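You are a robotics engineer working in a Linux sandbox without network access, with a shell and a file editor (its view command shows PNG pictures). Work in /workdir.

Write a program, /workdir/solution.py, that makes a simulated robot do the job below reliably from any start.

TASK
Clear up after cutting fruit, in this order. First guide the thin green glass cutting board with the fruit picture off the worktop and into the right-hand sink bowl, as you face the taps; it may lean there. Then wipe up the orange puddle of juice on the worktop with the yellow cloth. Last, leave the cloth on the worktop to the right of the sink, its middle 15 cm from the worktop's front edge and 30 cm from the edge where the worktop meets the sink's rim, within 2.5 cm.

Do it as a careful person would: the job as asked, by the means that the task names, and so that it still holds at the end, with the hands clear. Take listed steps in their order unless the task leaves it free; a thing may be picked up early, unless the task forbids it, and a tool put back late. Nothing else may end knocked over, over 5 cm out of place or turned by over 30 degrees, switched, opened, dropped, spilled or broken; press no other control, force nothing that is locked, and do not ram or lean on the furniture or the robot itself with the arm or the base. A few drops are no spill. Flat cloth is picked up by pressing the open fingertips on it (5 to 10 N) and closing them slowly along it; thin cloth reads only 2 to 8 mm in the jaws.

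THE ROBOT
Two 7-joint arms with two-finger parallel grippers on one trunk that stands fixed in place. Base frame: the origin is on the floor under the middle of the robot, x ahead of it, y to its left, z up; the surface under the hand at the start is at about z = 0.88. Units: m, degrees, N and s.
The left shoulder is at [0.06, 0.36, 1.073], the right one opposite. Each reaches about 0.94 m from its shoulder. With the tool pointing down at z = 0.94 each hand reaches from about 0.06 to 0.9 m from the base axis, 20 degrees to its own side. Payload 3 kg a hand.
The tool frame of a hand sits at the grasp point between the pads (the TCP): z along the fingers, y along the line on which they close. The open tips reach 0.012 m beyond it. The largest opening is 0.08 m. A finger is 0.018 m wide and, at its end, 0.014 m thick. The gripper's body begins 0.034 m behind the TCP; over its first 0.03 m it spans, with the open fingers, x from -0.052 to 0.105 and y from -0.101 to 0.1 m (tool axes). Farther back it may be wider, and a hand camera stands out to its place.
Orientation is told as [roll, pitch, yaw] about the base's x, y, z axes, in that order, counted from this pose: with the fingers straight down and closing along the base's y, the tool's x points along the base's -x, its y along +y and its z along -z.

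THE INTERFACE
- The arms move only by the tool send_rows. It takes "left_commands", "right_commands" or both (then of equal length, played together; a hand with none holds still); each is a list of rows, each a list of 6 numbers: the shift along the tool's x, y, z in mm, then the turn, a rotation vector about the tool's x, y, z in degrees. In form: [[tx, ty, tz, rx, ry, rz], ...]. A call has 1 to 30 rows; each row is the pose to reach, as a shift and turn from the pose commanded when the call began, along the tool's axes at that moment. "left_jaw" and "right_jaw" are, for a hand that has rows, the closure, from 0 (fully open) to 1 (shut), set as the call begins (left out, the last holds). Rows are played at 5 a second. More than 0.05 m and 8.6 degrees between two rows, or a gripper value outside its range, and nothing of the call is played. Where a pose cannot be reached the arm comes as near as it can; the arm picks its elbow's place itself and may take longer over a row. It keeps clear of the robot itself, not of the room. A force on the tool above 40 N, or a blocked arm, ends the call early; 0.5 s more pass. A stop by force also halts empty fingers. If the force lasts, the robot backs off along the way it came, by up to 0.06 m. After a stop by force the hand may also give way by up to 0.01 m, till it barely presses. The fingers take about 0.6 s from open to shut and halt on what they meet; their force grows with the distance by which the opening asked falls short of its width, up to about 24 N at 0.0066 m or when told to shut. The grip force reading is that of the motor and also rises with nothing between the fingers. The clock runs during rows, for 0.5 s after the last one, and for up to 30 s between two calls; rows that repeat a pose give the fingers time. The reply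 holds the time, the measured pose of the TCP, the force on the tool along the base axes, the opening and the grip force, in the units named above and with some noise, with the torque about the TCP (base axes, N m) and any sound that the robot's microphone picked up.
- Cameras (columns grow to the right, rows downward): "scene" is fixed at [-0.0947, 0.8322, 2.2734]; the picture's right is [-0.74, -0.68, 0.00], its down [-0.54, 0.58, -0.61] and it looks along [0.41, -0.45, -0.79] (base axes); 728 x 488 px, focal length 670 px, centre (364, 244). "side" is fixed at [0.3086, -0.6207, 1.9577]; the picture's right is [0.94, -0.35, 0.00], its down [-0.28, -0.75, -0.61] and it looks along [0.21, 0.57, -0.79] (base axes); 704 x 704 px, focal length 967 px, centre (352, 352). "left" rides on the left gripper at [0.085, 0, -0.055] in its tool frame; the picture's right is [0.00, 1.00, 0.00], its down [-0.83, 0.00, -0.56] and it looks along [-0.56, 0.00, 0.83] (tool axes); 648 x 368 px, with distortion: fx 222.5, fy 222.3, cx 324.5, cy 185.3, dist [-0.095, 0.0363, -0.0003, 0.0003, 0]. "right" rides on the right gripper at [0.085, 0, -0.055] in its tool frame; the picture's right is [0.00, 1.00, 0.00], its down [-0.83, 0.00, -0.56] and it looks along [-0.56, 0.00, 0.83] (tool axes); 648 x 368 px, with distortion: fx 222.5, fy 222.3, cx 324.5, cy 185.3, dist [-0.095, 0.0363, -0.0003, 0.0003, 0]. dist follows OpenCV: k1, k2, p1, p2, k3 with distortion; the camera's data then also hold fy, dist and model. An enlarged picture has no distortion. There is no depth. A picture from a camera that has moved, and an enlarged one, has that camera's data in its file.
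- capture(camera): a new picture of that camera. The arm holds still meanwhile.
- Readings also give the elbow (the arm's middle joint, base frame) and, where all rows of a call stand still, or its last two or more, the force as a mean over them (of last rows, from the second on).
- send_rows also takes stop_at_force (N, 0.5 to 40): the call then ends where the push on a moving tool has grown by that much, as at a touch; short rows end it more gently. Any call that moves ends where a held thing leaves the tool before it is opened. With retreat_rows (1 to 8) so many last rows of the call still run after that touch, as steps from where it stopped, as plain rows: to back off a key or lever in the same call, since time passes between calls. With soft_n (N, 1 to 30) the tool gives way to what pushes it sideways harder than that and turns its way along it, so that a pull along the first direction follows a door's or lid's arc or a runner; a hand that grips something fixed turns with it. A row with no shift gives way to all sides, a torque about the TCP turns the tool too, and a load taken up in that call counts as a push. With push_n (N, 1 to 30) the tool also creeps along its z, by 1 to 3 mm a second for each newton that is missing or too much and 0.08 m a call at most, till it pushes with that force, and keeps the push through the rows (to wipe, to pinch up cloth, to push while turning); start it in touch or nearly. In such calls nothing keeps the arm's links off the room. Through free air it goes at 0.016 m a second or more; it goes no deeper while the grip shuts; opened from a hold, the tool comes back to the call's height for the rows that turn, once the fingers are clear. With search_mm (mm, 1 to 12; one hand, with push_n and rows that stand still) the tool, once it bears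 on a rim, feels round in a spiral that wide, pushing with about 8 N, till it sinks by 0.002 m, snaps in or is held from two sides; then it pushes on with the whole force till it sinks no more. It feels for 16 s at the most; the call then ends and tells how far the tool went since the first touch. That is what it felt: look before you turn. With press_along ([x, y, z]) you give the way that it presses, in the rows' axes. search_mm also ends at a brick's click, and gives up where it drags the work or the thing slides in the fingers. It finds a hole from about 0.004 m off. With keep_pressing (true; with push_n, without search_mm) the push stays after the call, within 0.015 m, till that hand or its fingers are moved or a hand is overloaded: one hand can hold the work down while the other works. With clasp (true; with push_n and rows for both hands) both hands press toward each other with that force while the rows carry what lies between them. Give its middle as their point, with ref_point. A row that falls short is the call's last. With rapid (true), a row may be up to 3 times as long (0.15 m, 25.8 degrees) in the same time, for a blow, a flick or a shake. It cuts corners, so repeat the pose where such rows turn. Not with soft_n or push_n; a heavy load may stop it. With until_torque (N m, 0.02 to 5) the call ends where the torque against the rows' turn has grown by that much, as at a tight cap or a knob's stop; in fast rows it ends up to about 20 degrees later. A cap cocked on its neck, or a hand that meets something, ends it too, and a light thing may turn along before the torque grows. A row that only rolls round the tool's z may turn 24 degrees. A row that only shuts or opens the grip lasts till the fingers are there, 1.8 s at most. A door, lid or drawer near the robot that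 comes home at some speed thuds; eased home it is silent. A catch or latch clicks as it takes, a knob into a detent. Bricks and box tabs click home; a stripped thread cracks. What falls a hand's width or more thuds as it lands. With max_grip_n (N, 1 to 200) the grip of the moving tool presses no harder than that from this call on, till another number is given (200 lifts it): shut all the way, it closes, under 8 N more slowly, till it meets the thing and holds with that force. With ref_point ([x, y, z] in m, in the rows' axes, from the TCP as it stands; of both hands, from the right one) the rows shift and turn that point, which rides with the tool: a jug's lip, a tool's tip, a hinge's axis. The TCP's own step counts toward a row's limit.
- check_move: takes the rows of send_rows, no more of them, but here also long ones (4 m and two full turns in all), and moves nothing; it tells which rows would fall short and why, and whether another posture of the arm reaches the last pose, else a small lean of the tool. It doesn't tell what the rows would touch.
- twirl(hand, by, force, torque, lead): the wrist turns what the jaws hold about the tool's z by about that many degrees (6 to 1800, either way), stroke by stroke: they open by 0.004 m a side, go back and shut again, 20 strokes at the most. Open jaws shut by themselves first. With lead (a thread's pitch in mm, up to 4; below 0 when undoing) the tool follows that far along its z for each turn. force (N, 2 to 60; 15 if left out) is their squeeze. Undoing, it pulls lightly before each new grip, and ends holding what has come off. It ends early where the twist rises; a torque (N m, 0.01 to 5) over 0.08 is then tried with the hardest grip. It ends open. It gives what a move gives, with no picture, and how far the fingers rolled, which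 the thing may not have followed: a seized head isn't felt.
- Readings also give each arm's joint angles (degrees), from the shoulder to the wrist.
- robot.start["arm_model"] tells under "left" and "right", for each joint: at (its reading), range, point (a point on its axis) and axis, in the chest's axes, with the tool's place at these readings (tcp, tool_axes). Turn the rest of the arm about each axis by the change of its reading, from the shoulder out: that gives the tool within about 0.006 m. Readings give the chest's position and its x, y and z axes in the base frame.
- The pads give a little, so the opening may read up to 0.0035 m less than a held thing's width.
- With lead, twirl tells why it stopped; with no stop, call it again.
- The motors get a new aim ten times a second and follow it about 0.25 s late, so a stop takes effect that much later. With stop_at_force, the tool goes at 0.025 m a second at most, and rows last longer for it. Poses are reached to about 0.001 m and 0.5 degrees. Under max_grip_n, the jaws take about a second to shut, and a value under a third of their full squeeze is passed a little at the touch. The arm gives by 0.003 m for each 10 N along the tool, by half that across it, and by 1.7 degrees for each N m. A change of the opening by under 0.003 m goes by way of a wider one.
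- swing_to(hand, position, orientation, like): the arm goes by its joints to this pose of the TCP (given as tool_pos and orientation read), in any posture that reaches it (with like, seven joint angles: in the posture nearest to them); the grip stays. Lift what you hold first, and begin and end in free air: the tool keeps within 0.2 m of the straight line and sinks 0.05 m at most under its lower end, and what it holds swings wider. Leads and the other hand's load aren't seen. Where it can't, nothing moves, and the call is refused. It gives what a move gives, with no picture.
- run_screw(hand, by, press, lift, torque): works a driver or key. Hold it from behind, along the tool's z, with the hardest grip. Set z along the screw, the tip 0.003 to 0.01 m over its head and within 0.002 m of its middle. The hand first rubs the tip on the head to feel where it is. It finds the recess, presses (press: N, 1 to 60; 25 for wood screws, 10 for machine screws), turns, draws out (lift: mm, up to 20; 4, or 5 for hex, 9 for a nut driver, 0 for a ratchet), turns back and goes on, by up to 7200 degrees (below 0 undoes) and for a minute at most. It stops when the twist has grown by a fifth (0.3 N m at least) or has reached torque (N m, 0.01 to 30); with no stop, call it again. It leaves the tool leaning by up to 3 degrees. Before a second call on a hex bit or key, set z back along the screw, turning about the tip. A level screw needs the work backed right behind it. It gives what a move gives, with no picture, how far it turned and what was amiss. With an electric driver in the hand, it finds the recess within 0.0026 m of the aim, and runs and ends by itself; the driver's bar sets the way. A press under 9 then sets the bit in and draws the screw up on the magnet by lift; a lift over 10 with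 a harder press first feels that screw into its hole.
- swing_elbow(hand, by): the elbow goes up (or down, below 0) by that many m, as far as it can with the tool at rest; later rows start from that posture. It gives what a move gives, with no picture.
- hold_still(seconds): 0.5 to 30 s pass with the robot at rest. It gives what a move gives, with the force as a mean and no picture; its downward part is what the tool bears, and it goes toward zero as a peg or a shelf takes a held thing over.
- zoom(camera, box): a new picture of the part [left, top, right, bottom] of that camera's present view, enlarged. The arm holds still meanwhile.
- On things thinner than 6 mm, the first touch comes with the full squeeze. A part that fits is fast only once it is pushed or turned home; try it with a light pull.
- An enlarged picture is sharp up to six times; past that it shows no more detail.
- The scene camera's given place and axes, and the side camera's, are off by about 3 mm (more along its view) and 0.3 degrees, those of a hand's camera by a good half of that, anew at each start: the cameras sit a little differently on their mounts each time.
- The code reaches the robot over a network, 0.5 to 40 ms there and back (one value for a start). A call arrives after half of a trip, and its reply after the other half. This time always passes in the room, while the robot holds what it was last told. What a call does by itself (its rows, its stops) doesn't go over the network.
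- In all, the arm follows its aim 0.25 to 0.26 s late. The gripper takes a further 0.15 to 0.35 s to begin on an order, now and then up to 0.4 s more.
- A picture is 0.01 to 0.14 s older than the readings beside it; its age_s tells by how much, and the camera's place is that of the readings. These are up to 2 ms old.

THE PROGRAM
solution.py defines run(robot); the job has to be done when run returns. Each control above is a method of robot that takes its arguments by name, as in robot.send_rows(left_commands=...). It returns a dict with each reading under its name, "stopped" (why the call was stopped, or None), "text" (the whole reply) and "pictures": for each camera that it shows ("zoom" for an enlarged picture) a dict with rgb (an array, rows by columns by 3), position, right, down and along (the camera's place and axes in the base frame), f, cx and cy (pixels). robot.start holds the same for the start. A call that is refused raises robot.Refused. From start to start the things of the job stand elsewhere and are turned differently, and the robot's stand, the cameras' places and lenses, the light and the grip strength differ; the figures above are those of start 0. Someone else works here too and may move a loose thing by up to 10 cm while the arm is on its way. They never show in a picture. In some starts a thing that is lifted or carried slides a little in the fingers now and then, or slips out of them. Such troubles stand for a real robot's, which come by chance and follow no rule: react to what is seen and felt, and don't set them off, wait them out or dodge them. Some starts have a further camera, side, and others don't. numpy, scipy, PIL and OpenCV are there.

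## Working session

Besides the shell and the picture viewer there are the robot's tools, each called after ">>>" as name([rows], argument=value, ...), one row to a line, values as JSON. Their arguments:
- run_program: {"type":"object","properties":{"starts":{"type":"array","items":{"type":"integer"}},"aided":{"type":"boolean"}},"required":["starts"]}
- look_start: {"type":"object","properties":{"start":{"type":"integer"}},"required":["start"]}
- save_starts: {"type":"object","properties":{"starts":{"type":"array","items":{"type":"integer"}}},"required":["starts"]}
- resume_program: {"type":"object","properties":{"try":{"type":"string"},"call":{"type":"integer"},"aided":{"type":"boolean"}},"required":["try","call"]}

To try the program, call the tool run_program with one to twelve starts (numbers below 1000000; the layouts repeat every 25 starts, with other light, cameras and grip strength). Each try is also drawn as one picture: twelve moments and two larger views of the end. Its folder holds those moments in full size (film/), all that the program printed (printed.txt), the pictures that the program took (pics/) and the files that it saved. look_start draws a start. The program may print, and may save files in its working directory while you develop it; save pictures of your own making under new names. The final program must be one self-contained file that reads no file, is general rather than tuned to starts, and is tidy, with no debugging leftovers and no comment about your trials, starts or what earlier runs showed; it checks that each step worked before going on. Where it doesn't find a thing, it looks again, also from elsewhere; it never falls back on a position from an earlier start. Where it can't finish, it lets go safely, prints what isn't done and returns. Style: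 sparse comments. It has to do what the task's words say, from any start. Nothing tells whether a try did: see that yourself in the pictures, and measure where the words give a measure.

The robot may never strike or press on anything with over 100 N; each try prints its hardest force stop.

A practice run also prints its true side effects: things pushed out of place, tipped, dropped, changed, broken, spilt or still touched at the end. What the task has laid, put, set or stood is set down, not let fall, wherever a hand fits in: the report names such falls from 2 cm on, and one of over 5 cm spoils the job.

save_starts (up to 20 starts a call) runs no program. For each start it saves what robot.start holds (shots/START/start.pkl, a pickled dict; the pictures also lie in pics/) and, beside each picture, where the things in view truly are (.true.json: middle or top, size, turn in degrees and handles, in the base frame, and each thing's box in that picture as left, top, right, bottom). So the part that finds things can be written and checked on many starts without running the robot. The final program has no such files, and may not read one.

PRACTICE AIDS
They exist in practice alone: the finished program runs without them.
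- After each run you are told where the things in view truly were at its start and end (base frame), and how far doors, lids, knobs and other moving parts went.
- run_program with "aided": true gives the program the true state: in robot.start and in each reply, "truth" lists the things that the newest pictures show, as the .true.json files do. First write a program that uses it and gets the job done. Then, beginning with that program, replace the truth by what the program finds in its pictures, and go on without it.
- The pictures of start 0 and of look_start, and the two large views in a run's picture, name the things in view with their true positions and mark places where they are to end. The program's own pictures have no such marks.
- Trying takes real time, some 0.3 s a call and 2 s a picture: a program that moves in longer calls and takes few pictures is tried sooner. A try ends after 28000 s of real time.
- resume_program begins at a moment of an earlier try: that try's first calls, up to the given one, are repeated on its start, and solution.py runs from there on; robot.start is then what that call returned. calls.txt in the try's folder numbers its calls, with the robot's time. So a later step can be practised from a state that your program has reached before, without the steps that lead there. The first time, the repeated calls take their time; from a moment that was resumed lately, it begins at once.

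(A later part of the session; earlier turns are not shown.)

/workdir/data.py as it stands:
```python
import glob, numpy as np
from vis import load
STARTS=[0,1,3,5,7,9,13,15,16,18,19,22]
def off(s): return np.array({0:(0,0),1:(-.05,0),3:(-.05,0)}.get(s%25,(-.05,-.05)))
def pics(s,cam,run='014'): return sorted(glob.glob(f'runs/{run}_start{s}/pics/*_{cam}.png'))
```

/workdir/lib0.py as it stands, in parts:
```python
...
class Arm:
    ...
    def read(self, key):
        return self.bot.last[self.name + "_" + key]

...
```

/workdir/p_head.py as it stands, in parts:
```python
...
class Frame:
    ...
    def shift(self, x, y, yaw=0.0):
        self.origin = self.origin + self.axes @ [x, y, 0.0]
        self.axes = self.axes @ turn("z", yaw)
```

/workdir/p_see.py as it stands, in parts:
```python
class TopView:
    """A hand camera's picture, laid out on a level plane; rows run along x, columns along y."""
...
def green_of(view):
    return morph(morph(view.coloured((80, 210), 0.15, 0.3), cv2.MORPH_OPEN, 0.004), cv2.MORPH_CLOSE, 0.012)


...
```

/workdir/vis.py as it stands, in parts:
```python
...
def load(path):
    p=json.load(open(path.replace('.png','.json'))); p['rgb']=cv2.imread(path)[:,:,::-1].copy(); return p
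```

```bash
cd /workdir; for s in 25 26 27 28 29 30 31 32; do echo "== $s"; grep -E "stand_board_up|feel<lean" runs/017_start$s/trace.txt | sed 's/<put_board_in_sink//' | cut -c1-140; done; grep -B1 find_board runs/017_start28/trace.txt | cut -c1-200; ls runs/017_start28/pics | grep png | tr '\n' ' '
```

```text
== 25
42 63 l stand_board_up [0.1426, -0.3142, 1.1003] [15.3, 0.4, -90.0] [-0.8, 0.8, -8.0] [0.02, 0.27, -0.02] 0.0038 44.0 
43 65 l go<stand_board_up [0.1485, -0.2955, 1.1253] [0.2, -0.3, -90.1] [-0.1, -0.1, -8.0] [0.02, 0.0, 0.02] 0.0038 44.1 
51 85 l feel<lean_board [0.3019, 0.1751, 0.9419] [20.0, -0.3, 0.2] [0.1, 0.0, -8.0] [-0.27, 0.0, 0.03] 0.0038 43.7 STOP
53 88 l feel<lean_board [0.3018, 0.1755, 0.922] [31.9, 0.1, -0.0] [-2.0, 0.6, -8.2] [-0.26, -0.03, 0.14] 0.0038 44.3 STOP
54 90 l feel<lean_board [0.3015, 0.1853, 0.9222] [31.9, 0.1, -0.0] [-2.1, 0.2, -8.1] [-0.29, -0.06, 0.16] 0.0038 43.8 STOP
55 91 l feel<lean_board [0.3019, 0.1915, 0.9221] [31.9, 0.2, 0.1] [-0.1, 0.3, -7.5] [-0.28, -0.01, 0.05] 0.0038 43.9 STOP
56 92 l feel<lean_board [0.3013, 0.1935, 0.9225] [31.6, 0.4, -0.2] [-1.5, -0.7, -6.1] [-0.34, 0.01, 0.05] 0.0038 44.6 STOP
== 26
39 56 l stand_board_up [0.1402, -0.3146, 1.098] [14.4, 0.1, -90.0] [-0.0, -0.4, -9.9] [0.02, 0.17, -0.02] 0.004 36.3 
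40 58 l go<stand_board_up [0.1449, -0.2939, 1.1263] [0.6, -0.2, -89.9] [-0.3, -0.5, -8.4] [-0.01, -0.01, 0.06] 0.004 36.0 
48 78 l feel<lean_board [0.3022, 0.1747, 0.9428] [20.2, 0.3, -0.5] [0.6, -0.2, -8.2] [-0.27, -0.04, 0.0] 0.004 36.4 STOP
50 82 l feel<lean_board [0.3029, 0.188, 0.9227] [31.9, -0.5, -0.1] [2.6, -0.4, -7.4] [-0.27, -0.14, -0.27] 0.004 36.1 
51 83 l feel<lean_board [0.3026, 0.2045, 0.923] [31.9, -0.6, -0.1] [3.2, -0.4, -5.1] [-0.21, -0.1, -0.21] 0.004 36.2 
52 84 l feel<lean_board [0.3026, 0.2046, 0.923] [31.9, -0.6, -0.1] [3.7, -0.5, -5.1] [-0.24, -0.15, -0.24] 0.004 35.4 
== 27
41 58 l stand_board_up [0.1362, -0.3152, 1.1002] [15.5, 0.2, -90.9] [-0.8, -0.5, -9.3] [-0.05, 0.19, 0.01] 0.0042 26.6 
42 60 l go<stand_board_up [0.1431, -0.2944, 1.1272] [0.1, 0.0, -91.0] [-0.9, -0.4, -9.1] [0.03, 0.02, 0.0] 0.0042 25.9 
50 80 l feel<lean_board [0.3024, 0.1734, 0.9408] [20.0, -0.3, 0.1] [1.0, 0.4, -8.6] [-0.21, -0.01, -0.06] 0.0042 25.8 STOP
52 84 l feel<lean_board [0.3028, 0.1866, 0.9205] [31.8, -0.1, -0.1] [1.6, -2.0, -3.4] [-0.12, -0.07, -0.16] 0.0042 25.9 
53 85 l feel<lean_board [0.3017, 0.1979, 0.9212] [31.9, 0.0, -0.1] [-0.2, -0.1, -5.3] [-0.09, -0.01, -0.23] 0.0042 26.2 STOP
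54 86 l feel<lean_board [0.3017, 0.1995, 0.9219] [31.8, 0.0, -0.0] [0.4, 0.0, -6.1] [-0.15, -0.09, -0.13] 0.0042 25.9 STOP
== 28
49 67 l stand_board_up [0.1354, -0.3117, 1.0982] [15.0, -0.3, -90.4] [-0.1, 0.1, -8.6] [0.02, 0.22, -0.02] 0.004 22.5 
50 69 l go<stand_board_up [0.1412, -0.2918, 1.1274] [0.3, 0.3, -90.4] [-0.2, -0.9, -8.4] [0.05, 0.02, -0.01] 0.004 21.5 
58 90 l feel<lean_board [0.3024, 0.1751, 0.9426] [20.3, 0.1, -0.2] [-0.4, -1.2, -7.8] [-0.27, 0.02, -0.02] 0.004 21.9 STOP
60 93 l feel<lean_board [0.3018, 0.1875, 0.9227] [32.0, -0.3, -0.3] [-0.5, -0.1, -5.8] [-0.28, 0.04, 0.05] 0.004 21.8 
61 94 l feel<lean_board [0.3018, 0.1929, 0.9238] [31.9, -0.2, -0.2] [-1.6, 0.1, -6.8] [-0.33, 0.13, 0.16] 0.004 22.5 STOP
62 95 l feel<lean_board [0.3019, 0.1937, 0.9237] [32.1, -0.2, 0.1] [-0.7, 0.5, -6.0] [-0.25, 0.04, 0.13] 0.004 21.9 STOP
== 29
39 56 l stand_board_up [0.1446, -0.3096, 1.0991] [15.3, -0.4, -92.1] [0.2, 0.4, -8.6] [0.08, 0.24, -0.03] 0.0038 31.2 
40 58 l go<stand_board_up [0.1517, -0.2903, 1.1258] [-0.1, 0.3, -92.0] [0.0, 0.1, -8.9] [0.02, -0.01, 0.0] 0.0038 30.5 
48 78 l feel<lean_board [0.3008, 0.1766, 0.9414] [20.0, 0.1, -0.3] [-0.2, 0.1, -7.0] [-0.2, 0.09, 0.08] 0.0038 31.2 STOP
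50 81 l feel<lean_board [0.3003, 0.1888, 0.9207] [31.9, -0.1, 0.1] [-1.3, 0.2, -6.6] [-0.23, 0.06, 0.19] 0.0038 30.7 
51 82 l feel<lean_board [0.301, 0.1921, 0.922] [31.7, 0.1, 0.0] [-1.9, -1.1, -8.5] [-0.35, 0.05, 0.1] 0.0038 31.1 STOP
52 83 l feel<lean_board [0.3001, 0.1922, 0.9211] [31.7, -0.1, -0.1] [-2.5, -0.5, -6.1] [-0.32, -0.03, 0.12] 0.0038 31.2 STOP
== 30
40 60 l stand_board_up [0.1398, -0.3112, 1.1008] [15.2, 0.0, -90.1] [-0.4, -0.0, -9.6] [0.02, 0.27, 0.0] 0.0039 23.1 
41 63 l go<stand_board_up [0.1442, -0.2907, 1.1257] [-0.2, 0.0, -90.0] [-0.3, 0.7, -7.9] [0.0, 0.0, -0.01] 0.0039 22.8 
49 84 l feel<lean_board [0.3015, 0.1752, 0.9438] [19.8, -0.3, -0.2] [-1.0, 0.4, -8.5] [-0.29, 0.01, 0.02] 0.0039 22.9 STOP
51 88 l feel<lean_board [0.3014, 0.1885, 0.9226] [32.1, 0.3, 0.0] [-1.4, -0.1, -6.6] [-0.28, 0.16, 0.2] 0.0039 23.5 
52 89 l feel<lean_board [0.301, 0.1916, 0.9233] [32.0, 0.3, -0.2] [-1.3, 0.1, -7.4] [-0.42, 0.06, 0.08] 0.0039 23.3 STOP
53 90 l feel<lean_board [0.3007, 0.1931, 0.9237] [31.9, 0.2, -0.3] [-0.8, -0.4, -6.9] [-0.35, 0.07, 0.0] 0.004 22.8 STOP
== 31
40 58 l stand_board_up [0.1441, -0.3101, 1.099] [15.3, 0.2, -89.6] [1.0, 0.5, -8.9] [0.01, 0.29, -0.01] 0.0038 29.8 
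41 60 l go<stand_board_up [0.1497, -0.2902, 1.1261] [0.0, -0.2, -89.4] [-0.7, 0.2, -9.0] [0.04, 0.01, 0.02] 0.0038 29.9 
49 81 l feel<lean_board [0.3012, 0.1755, 0.9416] [20.1, 0.1, -0.3] [-1.0, -0.4, -8.1] [-0.25, 0.02, 0.04] 0.0038 30.1 STOP
51 84 l feel<lean_board [0.3013, 0.1886, 0.9214] [31.8, -0.1, 0.2] [-2.2, 0.2, -6.2] [-0.25, 0.09, 0.19] 0.0038 30.1 
52 85 l feel<lean_board [0.3009, 0.192, 0.922] [31.7, 0.0, 0.0] [-0.7, -0.3, -7.7] [-0.34, 0.06, 0.16] 0.0038 29.6 STOP
53 86 l feel<lean_board [0.3007, 0.1938, 0.9225] [31.8, -0.3, 0.0] [-0.8, -0.2, -7.8] [-0.34, 0.0, 0.14] 0.0038 29.7 STOP
== 32
39 56 l stand_board_up [0.1372, -0.3148, 1.1004] [15.4, 0.0, -90.4] [-0.7, 0.6, -6.9] [0.08, 0.23, 0.0] 0.004 38.0 
40 58 l go<stand_board_up [0.1444, -0.2948, 1.1237] [0.2, 0.3, -90.1] [-0.2, -0.7, -7.9] [-0.04, -0.05, -0.02] 0.004 38.5 
48 78 l feel<lean_board [0.3029, 0.1727, 0.9498] [19.6, 0.0, -0.6] [0.0, -0.2, -7.1] [-0.25, 0.01, -0.02] 0.004 37.8 STOP
50 81 l feel<lean_board [0.3031, 0.1852, 0.9286] [32.1, -0.3, -0.2] [2.7, -0.4, -6.0] [-0.28, -0.16, -0.25] 0.0038 37.9 
51 82 l feel<lean_board [0.3025, 0.2, 0.9282] [32.2, -0.4, -0.4] [3.5, -1.3, -6.0] [-0.19, -0.15, -0.34] 0.0038 37.7 
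52 83 l feel<lean_board [0.3035, 0.2011, 0.928] [32.2, -0.2, -0.2] [4.3, -1.6, -5.0] [-0.22, -0.17, -0.3] 0.0038 38.0 
8 pic right look_at<search<locate_board
     find_board None {'board': (array([0.17, 1.01, 0.68, 1.  ]), np.float64(0.988))}
--
11 pic right look_at<search<locate_board
     find_board ([0.1356, -0.3108], -0.2, np.float64(0.343), np.float64(0.248)) {'board': (array([0.86, 1.  , 0.87, 1.  ]), np.float64(0.984))}
--
22 pic right look_at<search<locate_board
     find_board None {'board': (array([0.08, 1.  , 0.68, 0.99]), np.float64(0.986))}
--
24 pic right look_at<search<locate_board
     find_board None {'board': (array([0.03, 1.01, 0.66, 0.97]), np.float64(0.986))}
--
26 pic right look_at<search<locate_board
     find_board None {'board': (array([0.04, 1.  , 0.67, 0.94]), np.float64(0.984))}
--
29 pic right look_at<search<locate_board
     find_board ([0.0686, -0.3115], -0.3, np.float64(0.344), np.float64(0.248)) {'board': (array([0.52, 1.  , 0.66, 0.91]), np.float64(0.985))}
000_left.png 000_right.png 000_scene.png 000_side.png 002_left.png 006_left.png 007_left.png 009_right.png 012_right.png 015_left.png 021_left.png 026_right.png 028_right.png 030_right.png 034_right.png 036_left.png 042_left.png 047_left.png 055_right.png 092_left.png 094_left.png 096_left.png 102_left.png 108_left.png 114_left.png 122_left.png 128_left.png 135_right.png 138_left.png 142_right.png 
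```

```bash
cd /workdir; for s in 32 26; do grep -E "go<lean|^[0-9 ]+l lean" runs/017_start$s/trace.txt | sed 's/<put_board_in_sink//' | cut -c1-140; echo; done; cat > t4.py <<'E'
DBG={}
exec(open('p_head.py').read()+open('p_see.py').read())
from data import *
def show(v,m=None):
    rgb=cv2.cvtColor(cv2.merge([v.hue,v.saturation,v.value]),cv2.COLOR_HSV2BGR)*255
    rgb[~v.valid]*=0.3
    im=rgb.clip(0,255).astype('u1')
    if m is not None:
        cs=cv2.findContours(m.astype('u1'),cv2.RETR_LIST,cv2.CHAIN_APPROX_NONE)[0]
        cv2.drawContours(im,cs,-1,(0,0,255),1)
    return im[::-1,::-1][20:470,80:590]
if __name__=='__main__':
    ims=[]
    for f,z in [('28/pics/009_right',.884),('28/pics/028_right',.884),('28/pics/092_left',.83)]+[(p,.83) for p in ()]:
        fr=Frame(); fr.shift(*(off(28)+[.48,.17])); v=TopView(load('runs/017_start'+f+'.png'),fr,z); ims.append(show(v,green_of(v)))
    for s in (26,27,32):
        n=[i for i,l in enumerate([l for l in open(f'runs/017_start{s}/trace.txt') if ' pic left' in l]) if 'board_in_bowl' in l][0]
        fr=Frame(); fr.shift(*(off(s)+[.48,.17])); v=TopView(load(pics(s,'left','017')[n+1]),fr,.83); ims.append(show(v,green_of(v)))
    cv2.imwrite('pics/o.png',np.vstack([np.hstack(ims[:3]),np.hstack(ims[3:])]))
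E
python3 t4.py
```

```text
47 76 l go<lean_board [0.3021, 0.1726, 0.9653] [19.4, 0.1, -0.4] [0.5, 0.1, -9.1] [-0.26, -0.03, 0.03] 0.004 38.3 
49 80 l lean_board [0.303, 0.1647, 0.9282] [32.2, -0.3, -0.4] [4.1, -0.6, -5.7] [-0.23, -0.1, -0.3] 0.0038 38.4 
53 84 l go<lean_board [0.3019, 0.2069, 0.9251] [32.1, 0.1, 0.6] [-0.5, -2.6, 0.0] [0.01, -0.01, -0.04] 0.0203 1.2 
54 85 l go<lean_board [0.3028, 0.2089, 0.924] [29.9, 0.2, -0.2] [0.0, -2.4, -1.7] [-0.02, 0.02, -0.02] 0.0507 1.7 
55 86 l go<lean_board [0.3043, 0.2086, 0.9183] [24.3, 0.0, 0.1] [-1.2, -1.1, -2.6] [0.07, 0.04, -0.09] 0.08 1.2 
56 89 l go<lean_board [0.3035, 0.1879, 0.9037] [17.2, -0.2, -0.1] [-0.1, -1.7, -3.3] [0.12, 0.05, 0.0] 0.0799 0.8 
57 91 l go<lean_board [0.3022, 0.1739, 0.8893] [9.8, 0.3, -0.0] [-1.9, -1.3, -3.5] [0.13, 0.03, -0.1] 0.0799 1.0 
58 93 l go<lean_board [0.3043, 0.1625, 0.874] [4.2, -0.3, 0.2] [0.2, -2.0, -4.8] [0.14, 0.0, -0.03] 0.0799 1.2 
59 94 l go<lean_board [0.3031, 0.1516, 0.8631] [-0.3, 0.0, 0.2] [0.2, -1.6, 0.0] [0.0, 0.01, -0.02] 0.0796 0.0 
60 96 l go<lean_board [0.3033, 0.1441, 0.8622] [-0.2, 0.0, 0.2] [1.0, 1.1, -0.4] [-0.03, -0.04, 0.0] 0.0796 0.1 
61 98 l go<lean_board [0.3033, 0.1447, 0.9515] [-0.3, 0.0, 0.2] [0.6, 0.3, -0.1] [-0.02, 0.04, 0.01] 0.0796 0.0 
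62 100 l go<lean_board [0.1804, 0.1496, 1.082] [0.0, 10.1, -0.0] [0.6, 0.0, 0.4] [0.01, -0.01, -0.01] 0.0796 0.2 

47 76 l go<lean_board [0.3026, 0.1751, 0.9647] [19.7, 0.1, -0.5] [0.3, -0.2, -8.2] [-0.31, -0.03, 0.0] 0.004 35.9 
49 80 l lean_board [0.3028, 0.1685, 0.9233] [31.9, -0.5, -0.0] [2.6, -1.1, -7.0] [-0.28, -0.11, -0.19] 0.004 36.3 
53 86 l go<lean_board [0.3014, 0.2079, 0.9243] [32.0, 0.6, 0.3] [-0.7, -2.2, -1.1] [0.02, 0.01, -0.03] 0.0201 1.1 
54 86 l go<lean_board [0.3027, 0.209, 0.926] [30.5, -0.3, 0.3] [-0.7, -2.0, -2.5] [0.08, 0.01, -0.05] 0.0504 1.2 
55 88 l go<lean_board [0.3037, 0.2068, 0.9207] [23.8, 0.2, -0.2] [-0.7, -2.4, -3.0] [0.1, 0.05, -0.01] 0.0799 0.7 
56 90 l go<lean_board [0.3022, 0.1872, 0.9046] [17.0, 0.1, -0.1] [0.6, -2.1, -2.9] [0.11, 0.02, 0.0] 0.0799 1.3 
57 92 l go<lean_board [0.3027, 0.1743, 0.8902] [10.3, 0.0, -0.0] [-2.2, -1.4, -3.9] [0.13, 0.05, -0.06] 0.0798 1.1 
58 94 l go<lean_board [0.3024, 0.1618, 0.8753] [3.8, -0.1, -0.0] [-1.3, 0.1, -3.5] [0.12, 0.04, -0.1] 0.0799 0.7 
59 96 l go<lean_board [0.303, 0.151, 0.8634] [-0.4, -0.3, 0.3] [0.7, -0.2, 0.0] [-0.01, 0.0, 0.01] 0.0798 0.0 
60 97 l go<lean_board [0.3032, 0.1436, 0.8613] [0.0, 0.3, -0.3] [0.9, 1.1, -0.4] [0.02, 0.0, -0.02] 0.0798 0.1 
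61 100 l go<lean_board [0.3026, 0.1435, 0.952] [0.0, 0.3, -0.2] [-0.4, 0.6, -0.1] [-0.03, 0.02, 0.02] 0.0798 0.1 
62 101 l go<lean_board [0.1791, 0.1493, 1.0795] [0.0, 9.4, 0.2] [0.6, 0.6, 0.3] [-0.02, 0.03, 0.02] 0.0798 0.0 
```

View /workdir/pics/o.png

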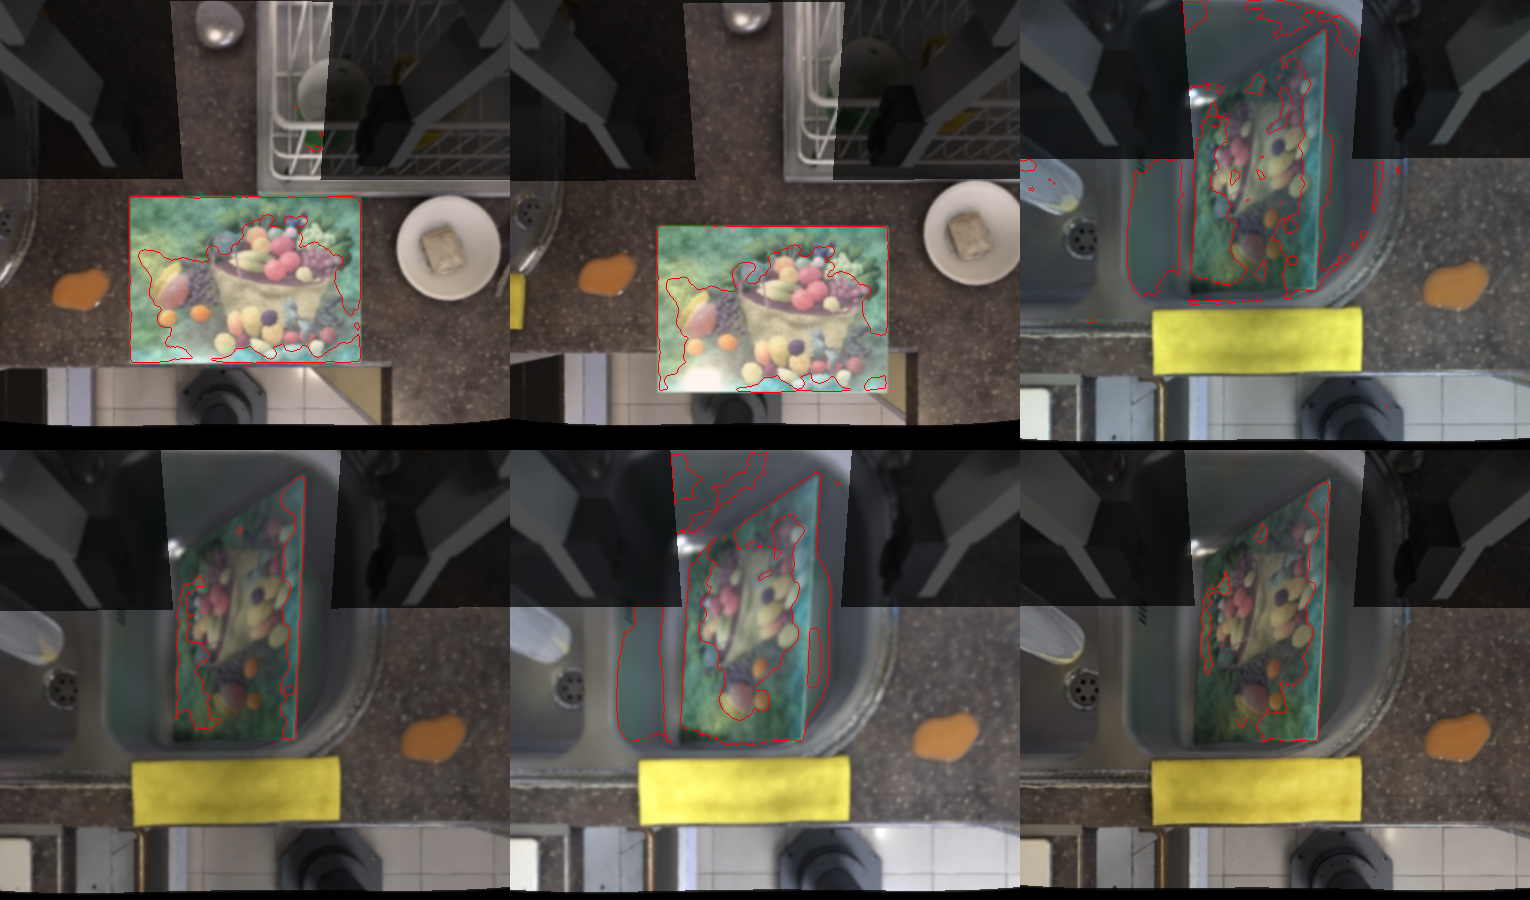

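```bash
cd /workdir && cat build.sh && cat p_head.py && cat p_see.py
```

```text
#!/bin/bash
# build.sh [dbg [extra.py]]
cd /workdir
if [ "$1" = dbg ]; then (cat p_head.py; echo 'DBG = {}'; cat p_see.py p_act.py dbg.py $2) > solution.py
else cat p_head.py p_see.py p_act.py | grep -v 'DBG\[' > solution.py; fi
python3 -m py_compile solution.py
"""Put the glass board into the sink, wipe up the juice and lay the cloth down.

Places are told in the worktop's frame, which is measured first: x runs back from the front
edge, y runs left from the right-hand side of the sink's rim, and z is the base's own.
"""
from collections import namedtuple

import cv2
import numpy as np
from scipy.optimize import least_squares
from scipy.spatial.transform import Rotation

TOP = 0.88
CLOTH_GOAL = np.array([0.15, -0.30])

BOARD_LENGTH, BOARD_WIDTH, BOARD_THICKNESS = 0.349, 0.252, 0.004
RIM_FRONT, RIM_RADIUS = 0.056, 0.205
BOWL_MIDDLE_X, BOWL_FRONT, BOWL_BACK = 0.302, 0.095, 0.505
BOWL_RIGHT, BOWL_LEFT, BOWL_FLOOR = 0.045, 0.38, TOP - 0.151

OVERHANG, GRIP_DEPTH = 0.058, 0.028
HANG = BOARD_WIDTH - GRIP_DEPTH
CARRY = TOP + HANG + 0.022
FOOT_Y = 0.314
STRIP_X = 0.045

TIP = 0.012
DOWN = np.diag([-1.0, 1.0, -1.0])
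UP = np.array([0.0, 0.0, 1.0])


Thing = namedtuple("Thing", "middle yaw length width points", defaults=[None])


class Trouble(Exception):
    pass


def turn(axis, degrees):
    return Rotation.from_euler(axis, degrees, degrees=True).as_matrix()


def facing(roll=0.0, pitch=0.0, yaw=0.0):
    return turn("xyz", [roll, pitch, yaw]) @ DOWN


def heading(degrees):
    return np.array([np.cos(np.radians(degrees)), np.sin(np.radians(degrees))])


def at(xy, z):
    return np.array([xy[0], xy[1], z])


class Frame:
    def __init__(self):
        self.origin, self.axes = np.zeros(3), np.eye(3)

    def shift(self, x, y, yaw=0.0):
        self.origin = self.origin + self.axes @ [x, y, 0.0]
        self.axes = self.axes @ turn("z", yaw)


class TopView:
    """A hand camera's picture, laid out on a level plane; rows run along x, columns along y."""

    STEP = 0.0015

    def __init__(self, picture, frame, z=TOP):
        eye = frame.axes.T @ (np.array(picture["position"]) - frame.origin)
        self.xs = eye[0] + np.arange(-0.25, 0.50, self.STEP)
        self.ys = eye[1] + np.arange(-0.50, 0.50, self.STEP)
        self.x, self.y = np.meshgrid(self.xs, self.ys, indexing="ij")
        rays = (np.dstack([self.x, self.y, np.full_like(self.x, z)]) - eye) @ frame.axes.T
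        depth = np.maximum(rays @ picture["along"], 1e-3)
        a, b = rays @ picture["right"] / depth, rays @ picture["down"] / depth
        r2 = np.minimum(a * a + b * b, 10.0)
        k1, k2, p1, p2, k3 = np.zeros(5) if picture.get("dist") is None else picture["dist"]
        gain = 1 + k1 * r2 + k2 * r2 ** 2 + k3 * r2 ** 3
        u = picture["cx"] + picture["f"] * (a * gain + 2 * p1 * a * b + p2 * (r2 + 2 * a * a)) - 0.5
        v = picture["cy"] + picture.get("fy", picture["f"]) * (b * gain + p1 * (r2 + 2 * b * b) + 2 * p2 * a * b) - 0.5
        image = np.ascontiguousarray(picture["rgb"])
        fingers = (b > 0.75) | ((b > 0.24) & (np.abs(a) > 0.26))
        self.valid = (r2 < 3.0) & ~fingers & (u > 1) & (v > 1) & (u < image.shape[1] - 2) & (v < image.shape[0] - 2)
        rgb = cv2.remap(image, u.astype(np.float32), v.astype(np.float32), cv2.INTER_LINEAR)
        rgb = cv2.GaussianBlur(rgb.astype(np.float32) / 255, (0, 0), 0.8)
        self.log = np.log(rgb + 0.03)
        self.hue, self.saturation, self.value = cv2.split(cv2.cvtColor(rgb, cv2.COLOR_RGB2HSV))

    def sample(self, layer, x, y):
        layer = np.where(self.valid, layer, np.nan).astype(np.float32)
        x, y = np.broadcast_arrays(x, y)
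        return cv2.remap(layer, ((y - self.ys[0]) / self.STEP).astype(np.float32),
                         ((x - self.xs[0]) / self.STEP).astype(np.float32), cv2.INTER_LINEAR,
                         borderMode=cv2.BORDER_CONSTANT, borderValue=float("nan"))

    def coloured(self, hues, saturation, value):
        return (self.valid & (self.hue >= hues[0]) & (self.hue < hues[1])
                & (self.saturation > saturation) & (self.value > value))

    def points(self, mask):
        return np.column_stack([self.x[mask], self.y[mask]])

    def whole(self, mask):
        inner = cv2.erode(self.valid.astype(np.uint8), np.ones((5, 5), np.uint8), borderValue=0)
        return not (mask & (inner == 0)).any()


def morph(mask, operation, size):
    width = int(size / TopView.STEP) | 1
    disc = cv2.getStructuringElement(cv2.MORPH_ELLIPSE, (width, width))
    return cv2.morphologyEx(mask.astype(np.uint8), operation, disc) > 0


def blobs(mask, least_area):
    count, labels, stats, _ = cv2.connectedComponentsWithStats(mask.astype(np.uint8))
    areas = stats[:, cv2.CC_STAT_AREA] * TopView.STEP ** 2
    return [labels == i for i in sorted(range(1, count), key=lambda i: -areas[i]) if areas[i] >= least_area]


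def filled(mask):
    hull = cv2.convexHull(cv2.findNonZero(mask.astype(np.uint8)))
    return cv2.fillConvexPoly(np.zeros(mask.shape, np.uint8), hull, 1) > 0


def mean_of_seen(values, axis, least=1):
    seen = np.isfinite(values)
    return np.where(seen, values, 0.0).sum(axis) / np.maximum(seen.sum(axis), least)


def find_front_edge(view):
    """The long straight boundary with the dark worktop behind it, as (x at y = 0, yaw)."""
    light = view.log.mean(2)
    step = np.abs(np.roll(view.log, 2, 0) - np.roll(view.log, -2, 0)).max(2)
    step = np.minimum(step / 0.45, 1.0) * morph(view.valid, cv2.MORPH_ERODE, 0.009)
    dark = (light < np.percentile(light[view.valid], 40) + 0.35) & (view.saturation < 0.35)
    dark_behind = cv2.blur(np.roll(dark, -12, 0).astype(np.float32), (1, 15))
    middle, across = view.ys.mean(), np.arange(-0.42, 0.42, 0.004)
    xs, lines = view.xs[view.xs < view.xs[0] + 0.42], []
    for slope in np.arange(-0.45, 0.45, 0.01):
        x, y = xs[:, None] + slope * across, middle + across
        score = mean_of_seen(view.sample(step, x, y), 1, 135) * (0.3 + mean_of_seen(view.sample(dark_behind, x, y), 1, 135))
        lines.append((score.max(), xs[score.argmax()], slope))
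    score, x, slope = max(lines)
    DBG['front'] = score
    if score < 0.65:
        return None

    # The rounded edge carries highlights, so the outline is the first change met from the room's side.
    inward = np.arange(-0.014, 0.008, 0.0005)
    profile = view.sample(light, x + slope * across + inward[:, None], middle + across)
    change = np.nan_to_num(np.abs(profile - profile[:6].mean(0)))
    met = change > np.maximum(0.4 * change.max(0), 0.15)
    along, outline = across[met.any(0)], inward[met.argmax(0)][met.any(0)]
    _, shift, lean = max((np.exp(-((outline - shift - lean * along) / 0.0015) ** 2).sum(), shift, lean)
                         for shift in inward for lean in np.arange(-0.04, 0.04, 0.001))
    slope += lean
    return x + shift - slope * middle - 0.003, -np.degrees(np.arctan(slope))


def find_rim(view):
    """The y at which the brown worktop meets the brighter, bluer steel of the rim."""
    x = np.arange(0.13, 0.42, 0.003)[:, None]
    bend = np.maximum(RIM_FRONT + RIM_RADIUS - x, 0.0)
    y = view.ys + RIM_RADIUS - np.sqrt(RIM_RADIUS ** 2 - bend ** 2)
    plain = np.where(view.saturation < 0.35, 1.0, np.nan)

    def rise(layer, width):
        strip = view.sample(layer * plain, x, y)
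        seen = np.isfinite(strip).astype(np.float32)
        total, share = (cv2.blur(v, (width, 1)) for v in (np.nan_to_num(strip), seen))
        band = np.where(share > 0.7, total / np.maximum(share, 0.7), np.nan)
        return np.roll(band, -(width // 2 + 1), 1) - np.roll(band, width // 2 + 1, 1)

    light, blue = view.log.mean(2), view.log[..., 2] - view.log[..., 0]
    brighter = mean_of_seen(np.clip(rise(light, 7), -0.4, 0.4), 0, 40)
    bluer = mean_of_seen(np.clip(rise(blue, 25), -0.15, 0.15), 0, 40)
    score = np.maximum(brighter, 0.0) * np.maximum(bluer, 0.0)
    near = np.abs(view.ys - view.ys[score.argmax()]) < 0.01
    sharp = mean_of_seen(rise(light, 3), 0, 40)
    DBG['rim'] = score.max(), score[np.abs(view.ys - view.ys[score.argmax()]) > 0.02].max()
    return view.ys[near][sharp[near].argmax()] if score.max() > 0.008 else None


def rectangle(points):
    """Middle, length, width and yaw of the box round the points; yaw 0 has the length along y."""
    middle, (across, along), yaw = cv2.minAreaRect(points.astype(np.float32))
    if across > along:
        across, along, yaw = along, across, yaw + 90
    return np.array(middle, float), along, across, (yaw + 90) % 180 - 90


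def green_of(view):
    return morph(morph(view.coloured((80, 210), 0.15, 0.3), cv2.MORPH_OPEN, 0.004), cv2.MORPH_CLOSE, 0.012)


def green_outline(view):
    parts = blobs(green_of(view), 0.008)
    if not parts:
        return np.zeros((0, 2))
    contours = cv2.findContours(parts[0].astype(np.uint8), cv2.RETR_EXTERNAL, cv2.CHAIN_APPROX_NONE)[0]
    columns, rows = max(contours, key=len)[:, 0].T
    return np.column_stack([view.xs[rows], view.ys[columns]])


def sides_seen(outline, board, tolerance):
    """The share of each side of the board that the outline follows: long sides in the first row."""
    local = (outline - board.middle) @ turn("z", board.yaw)[:2, :2]
    half = np.array([board.width, board.length]) / 2
    on_board = (np.abs(local) < half + tolerance).all(1)
    return np.array([[(on_board & (np.abs(local[:, axis] - sign * half[axis]) < tolerance)).sum()
                      * TopView.STEP / (2 * half[1 - axis]) for sign in (-1, 1)] for axis in (0, 1)])


def find_board(view):
    """The board, if it lies flat with a part of each side in view."""
    outline = green_outline(view)
    if not len(outline):
        return None
    half = np.array([BOARD_WIDTH, BOARD_LENGTH]) / 2

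    def misfit(fit):
        return (np.abs((outline - fit[:2]) @ turn("z", fit[2])[:2, :2]) - half * fit[3]).max(1)

    middle, _, _, yaw = rectangle(outline)
    fit = [*middle, yaw, 1.0]
    for scale in (0.01, 0.002):
        fit = least_squares(misfit, fit, loss="cauchy", f_scale=scale, x_scale=[1, 1, 300, 6]).x
    board = Thing(fit[:2], fit[2], BOARD_LENGTH * fit[3], BOARD_WIDTH * fit[3])
    DBG['board'] = np.round(sides_seen(outline, board, 0.004).ravel(), 2), round(fit[3], 3)
    return board if abs(fit[3] - 1) < 0.05 and sides_seen(outline, board, 0.004).min() > 0.3 else None


def board_unmoved(view, board):
    return sides_seen(green_outline(view), board, 0.011).max(1).min() > 0.3


def cloth_of(view):
    yellow = morph(view.coloured((41, 72), 0.42, 0.25), cv2.MORPH_OPEN, 0.004)
    parts = blobs(morph(yellow, cv2.MORPH_CLOSE, 0.012), 0.005)
    return parts[0] if parts else None


def find_cloth(view):
    mask = cloth_of(view)
    if mask is None or not view.whole(mask):
        return None
    points = view.points(mask)
    _, length, width, yaw = rectangle(points)
    return Thing(points.mean(0), yaw, length, width, points)


def over_bowl(x, y, margin=0.0):
    """Whether places lie over the bowl's opening, whose right-hand corners are round."""
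    radius = 0.13
    dx = np.maximum(np.maximum(BOWL_FRONT + radius - x, x - BOWL_BACK + radius), 0.0)
    dy = np.maximum(BOWL_RIGHT + radius - y, 0.0)
    return (np.hypot(dx, dy) < radius + margin) & (y < BOWL_LEFT + margin)


def find_juice(view):
    """Places of the largest orange patch on the open worktop, or None."""
    orange = view.coloured((12, 41), 0.33, 0.22) & (view.x > 0.008) & (view.x < 0.42) & (view.y > -0.5)
    orange &= ~over_bowl(view.x, view.y, 0.025) & (view.y < 0.15) & ~((view.x > 0.26) & (view.y < -0.3))
    for cover in [cloth_of(view)] + blobs(green_of(view), 0.008):
        if cover is not None:
            orange &= ~morph(filled(cover), cv2.MORPH_DILATE, 0.012)
    parts = blobs(morph(morph(orange, cv2.MORPH_OPEN, 0.004), cv2.MORPH_CLOSE, 0.03), 4e-5)
    return view.points(parts[0]) if parts else None
```

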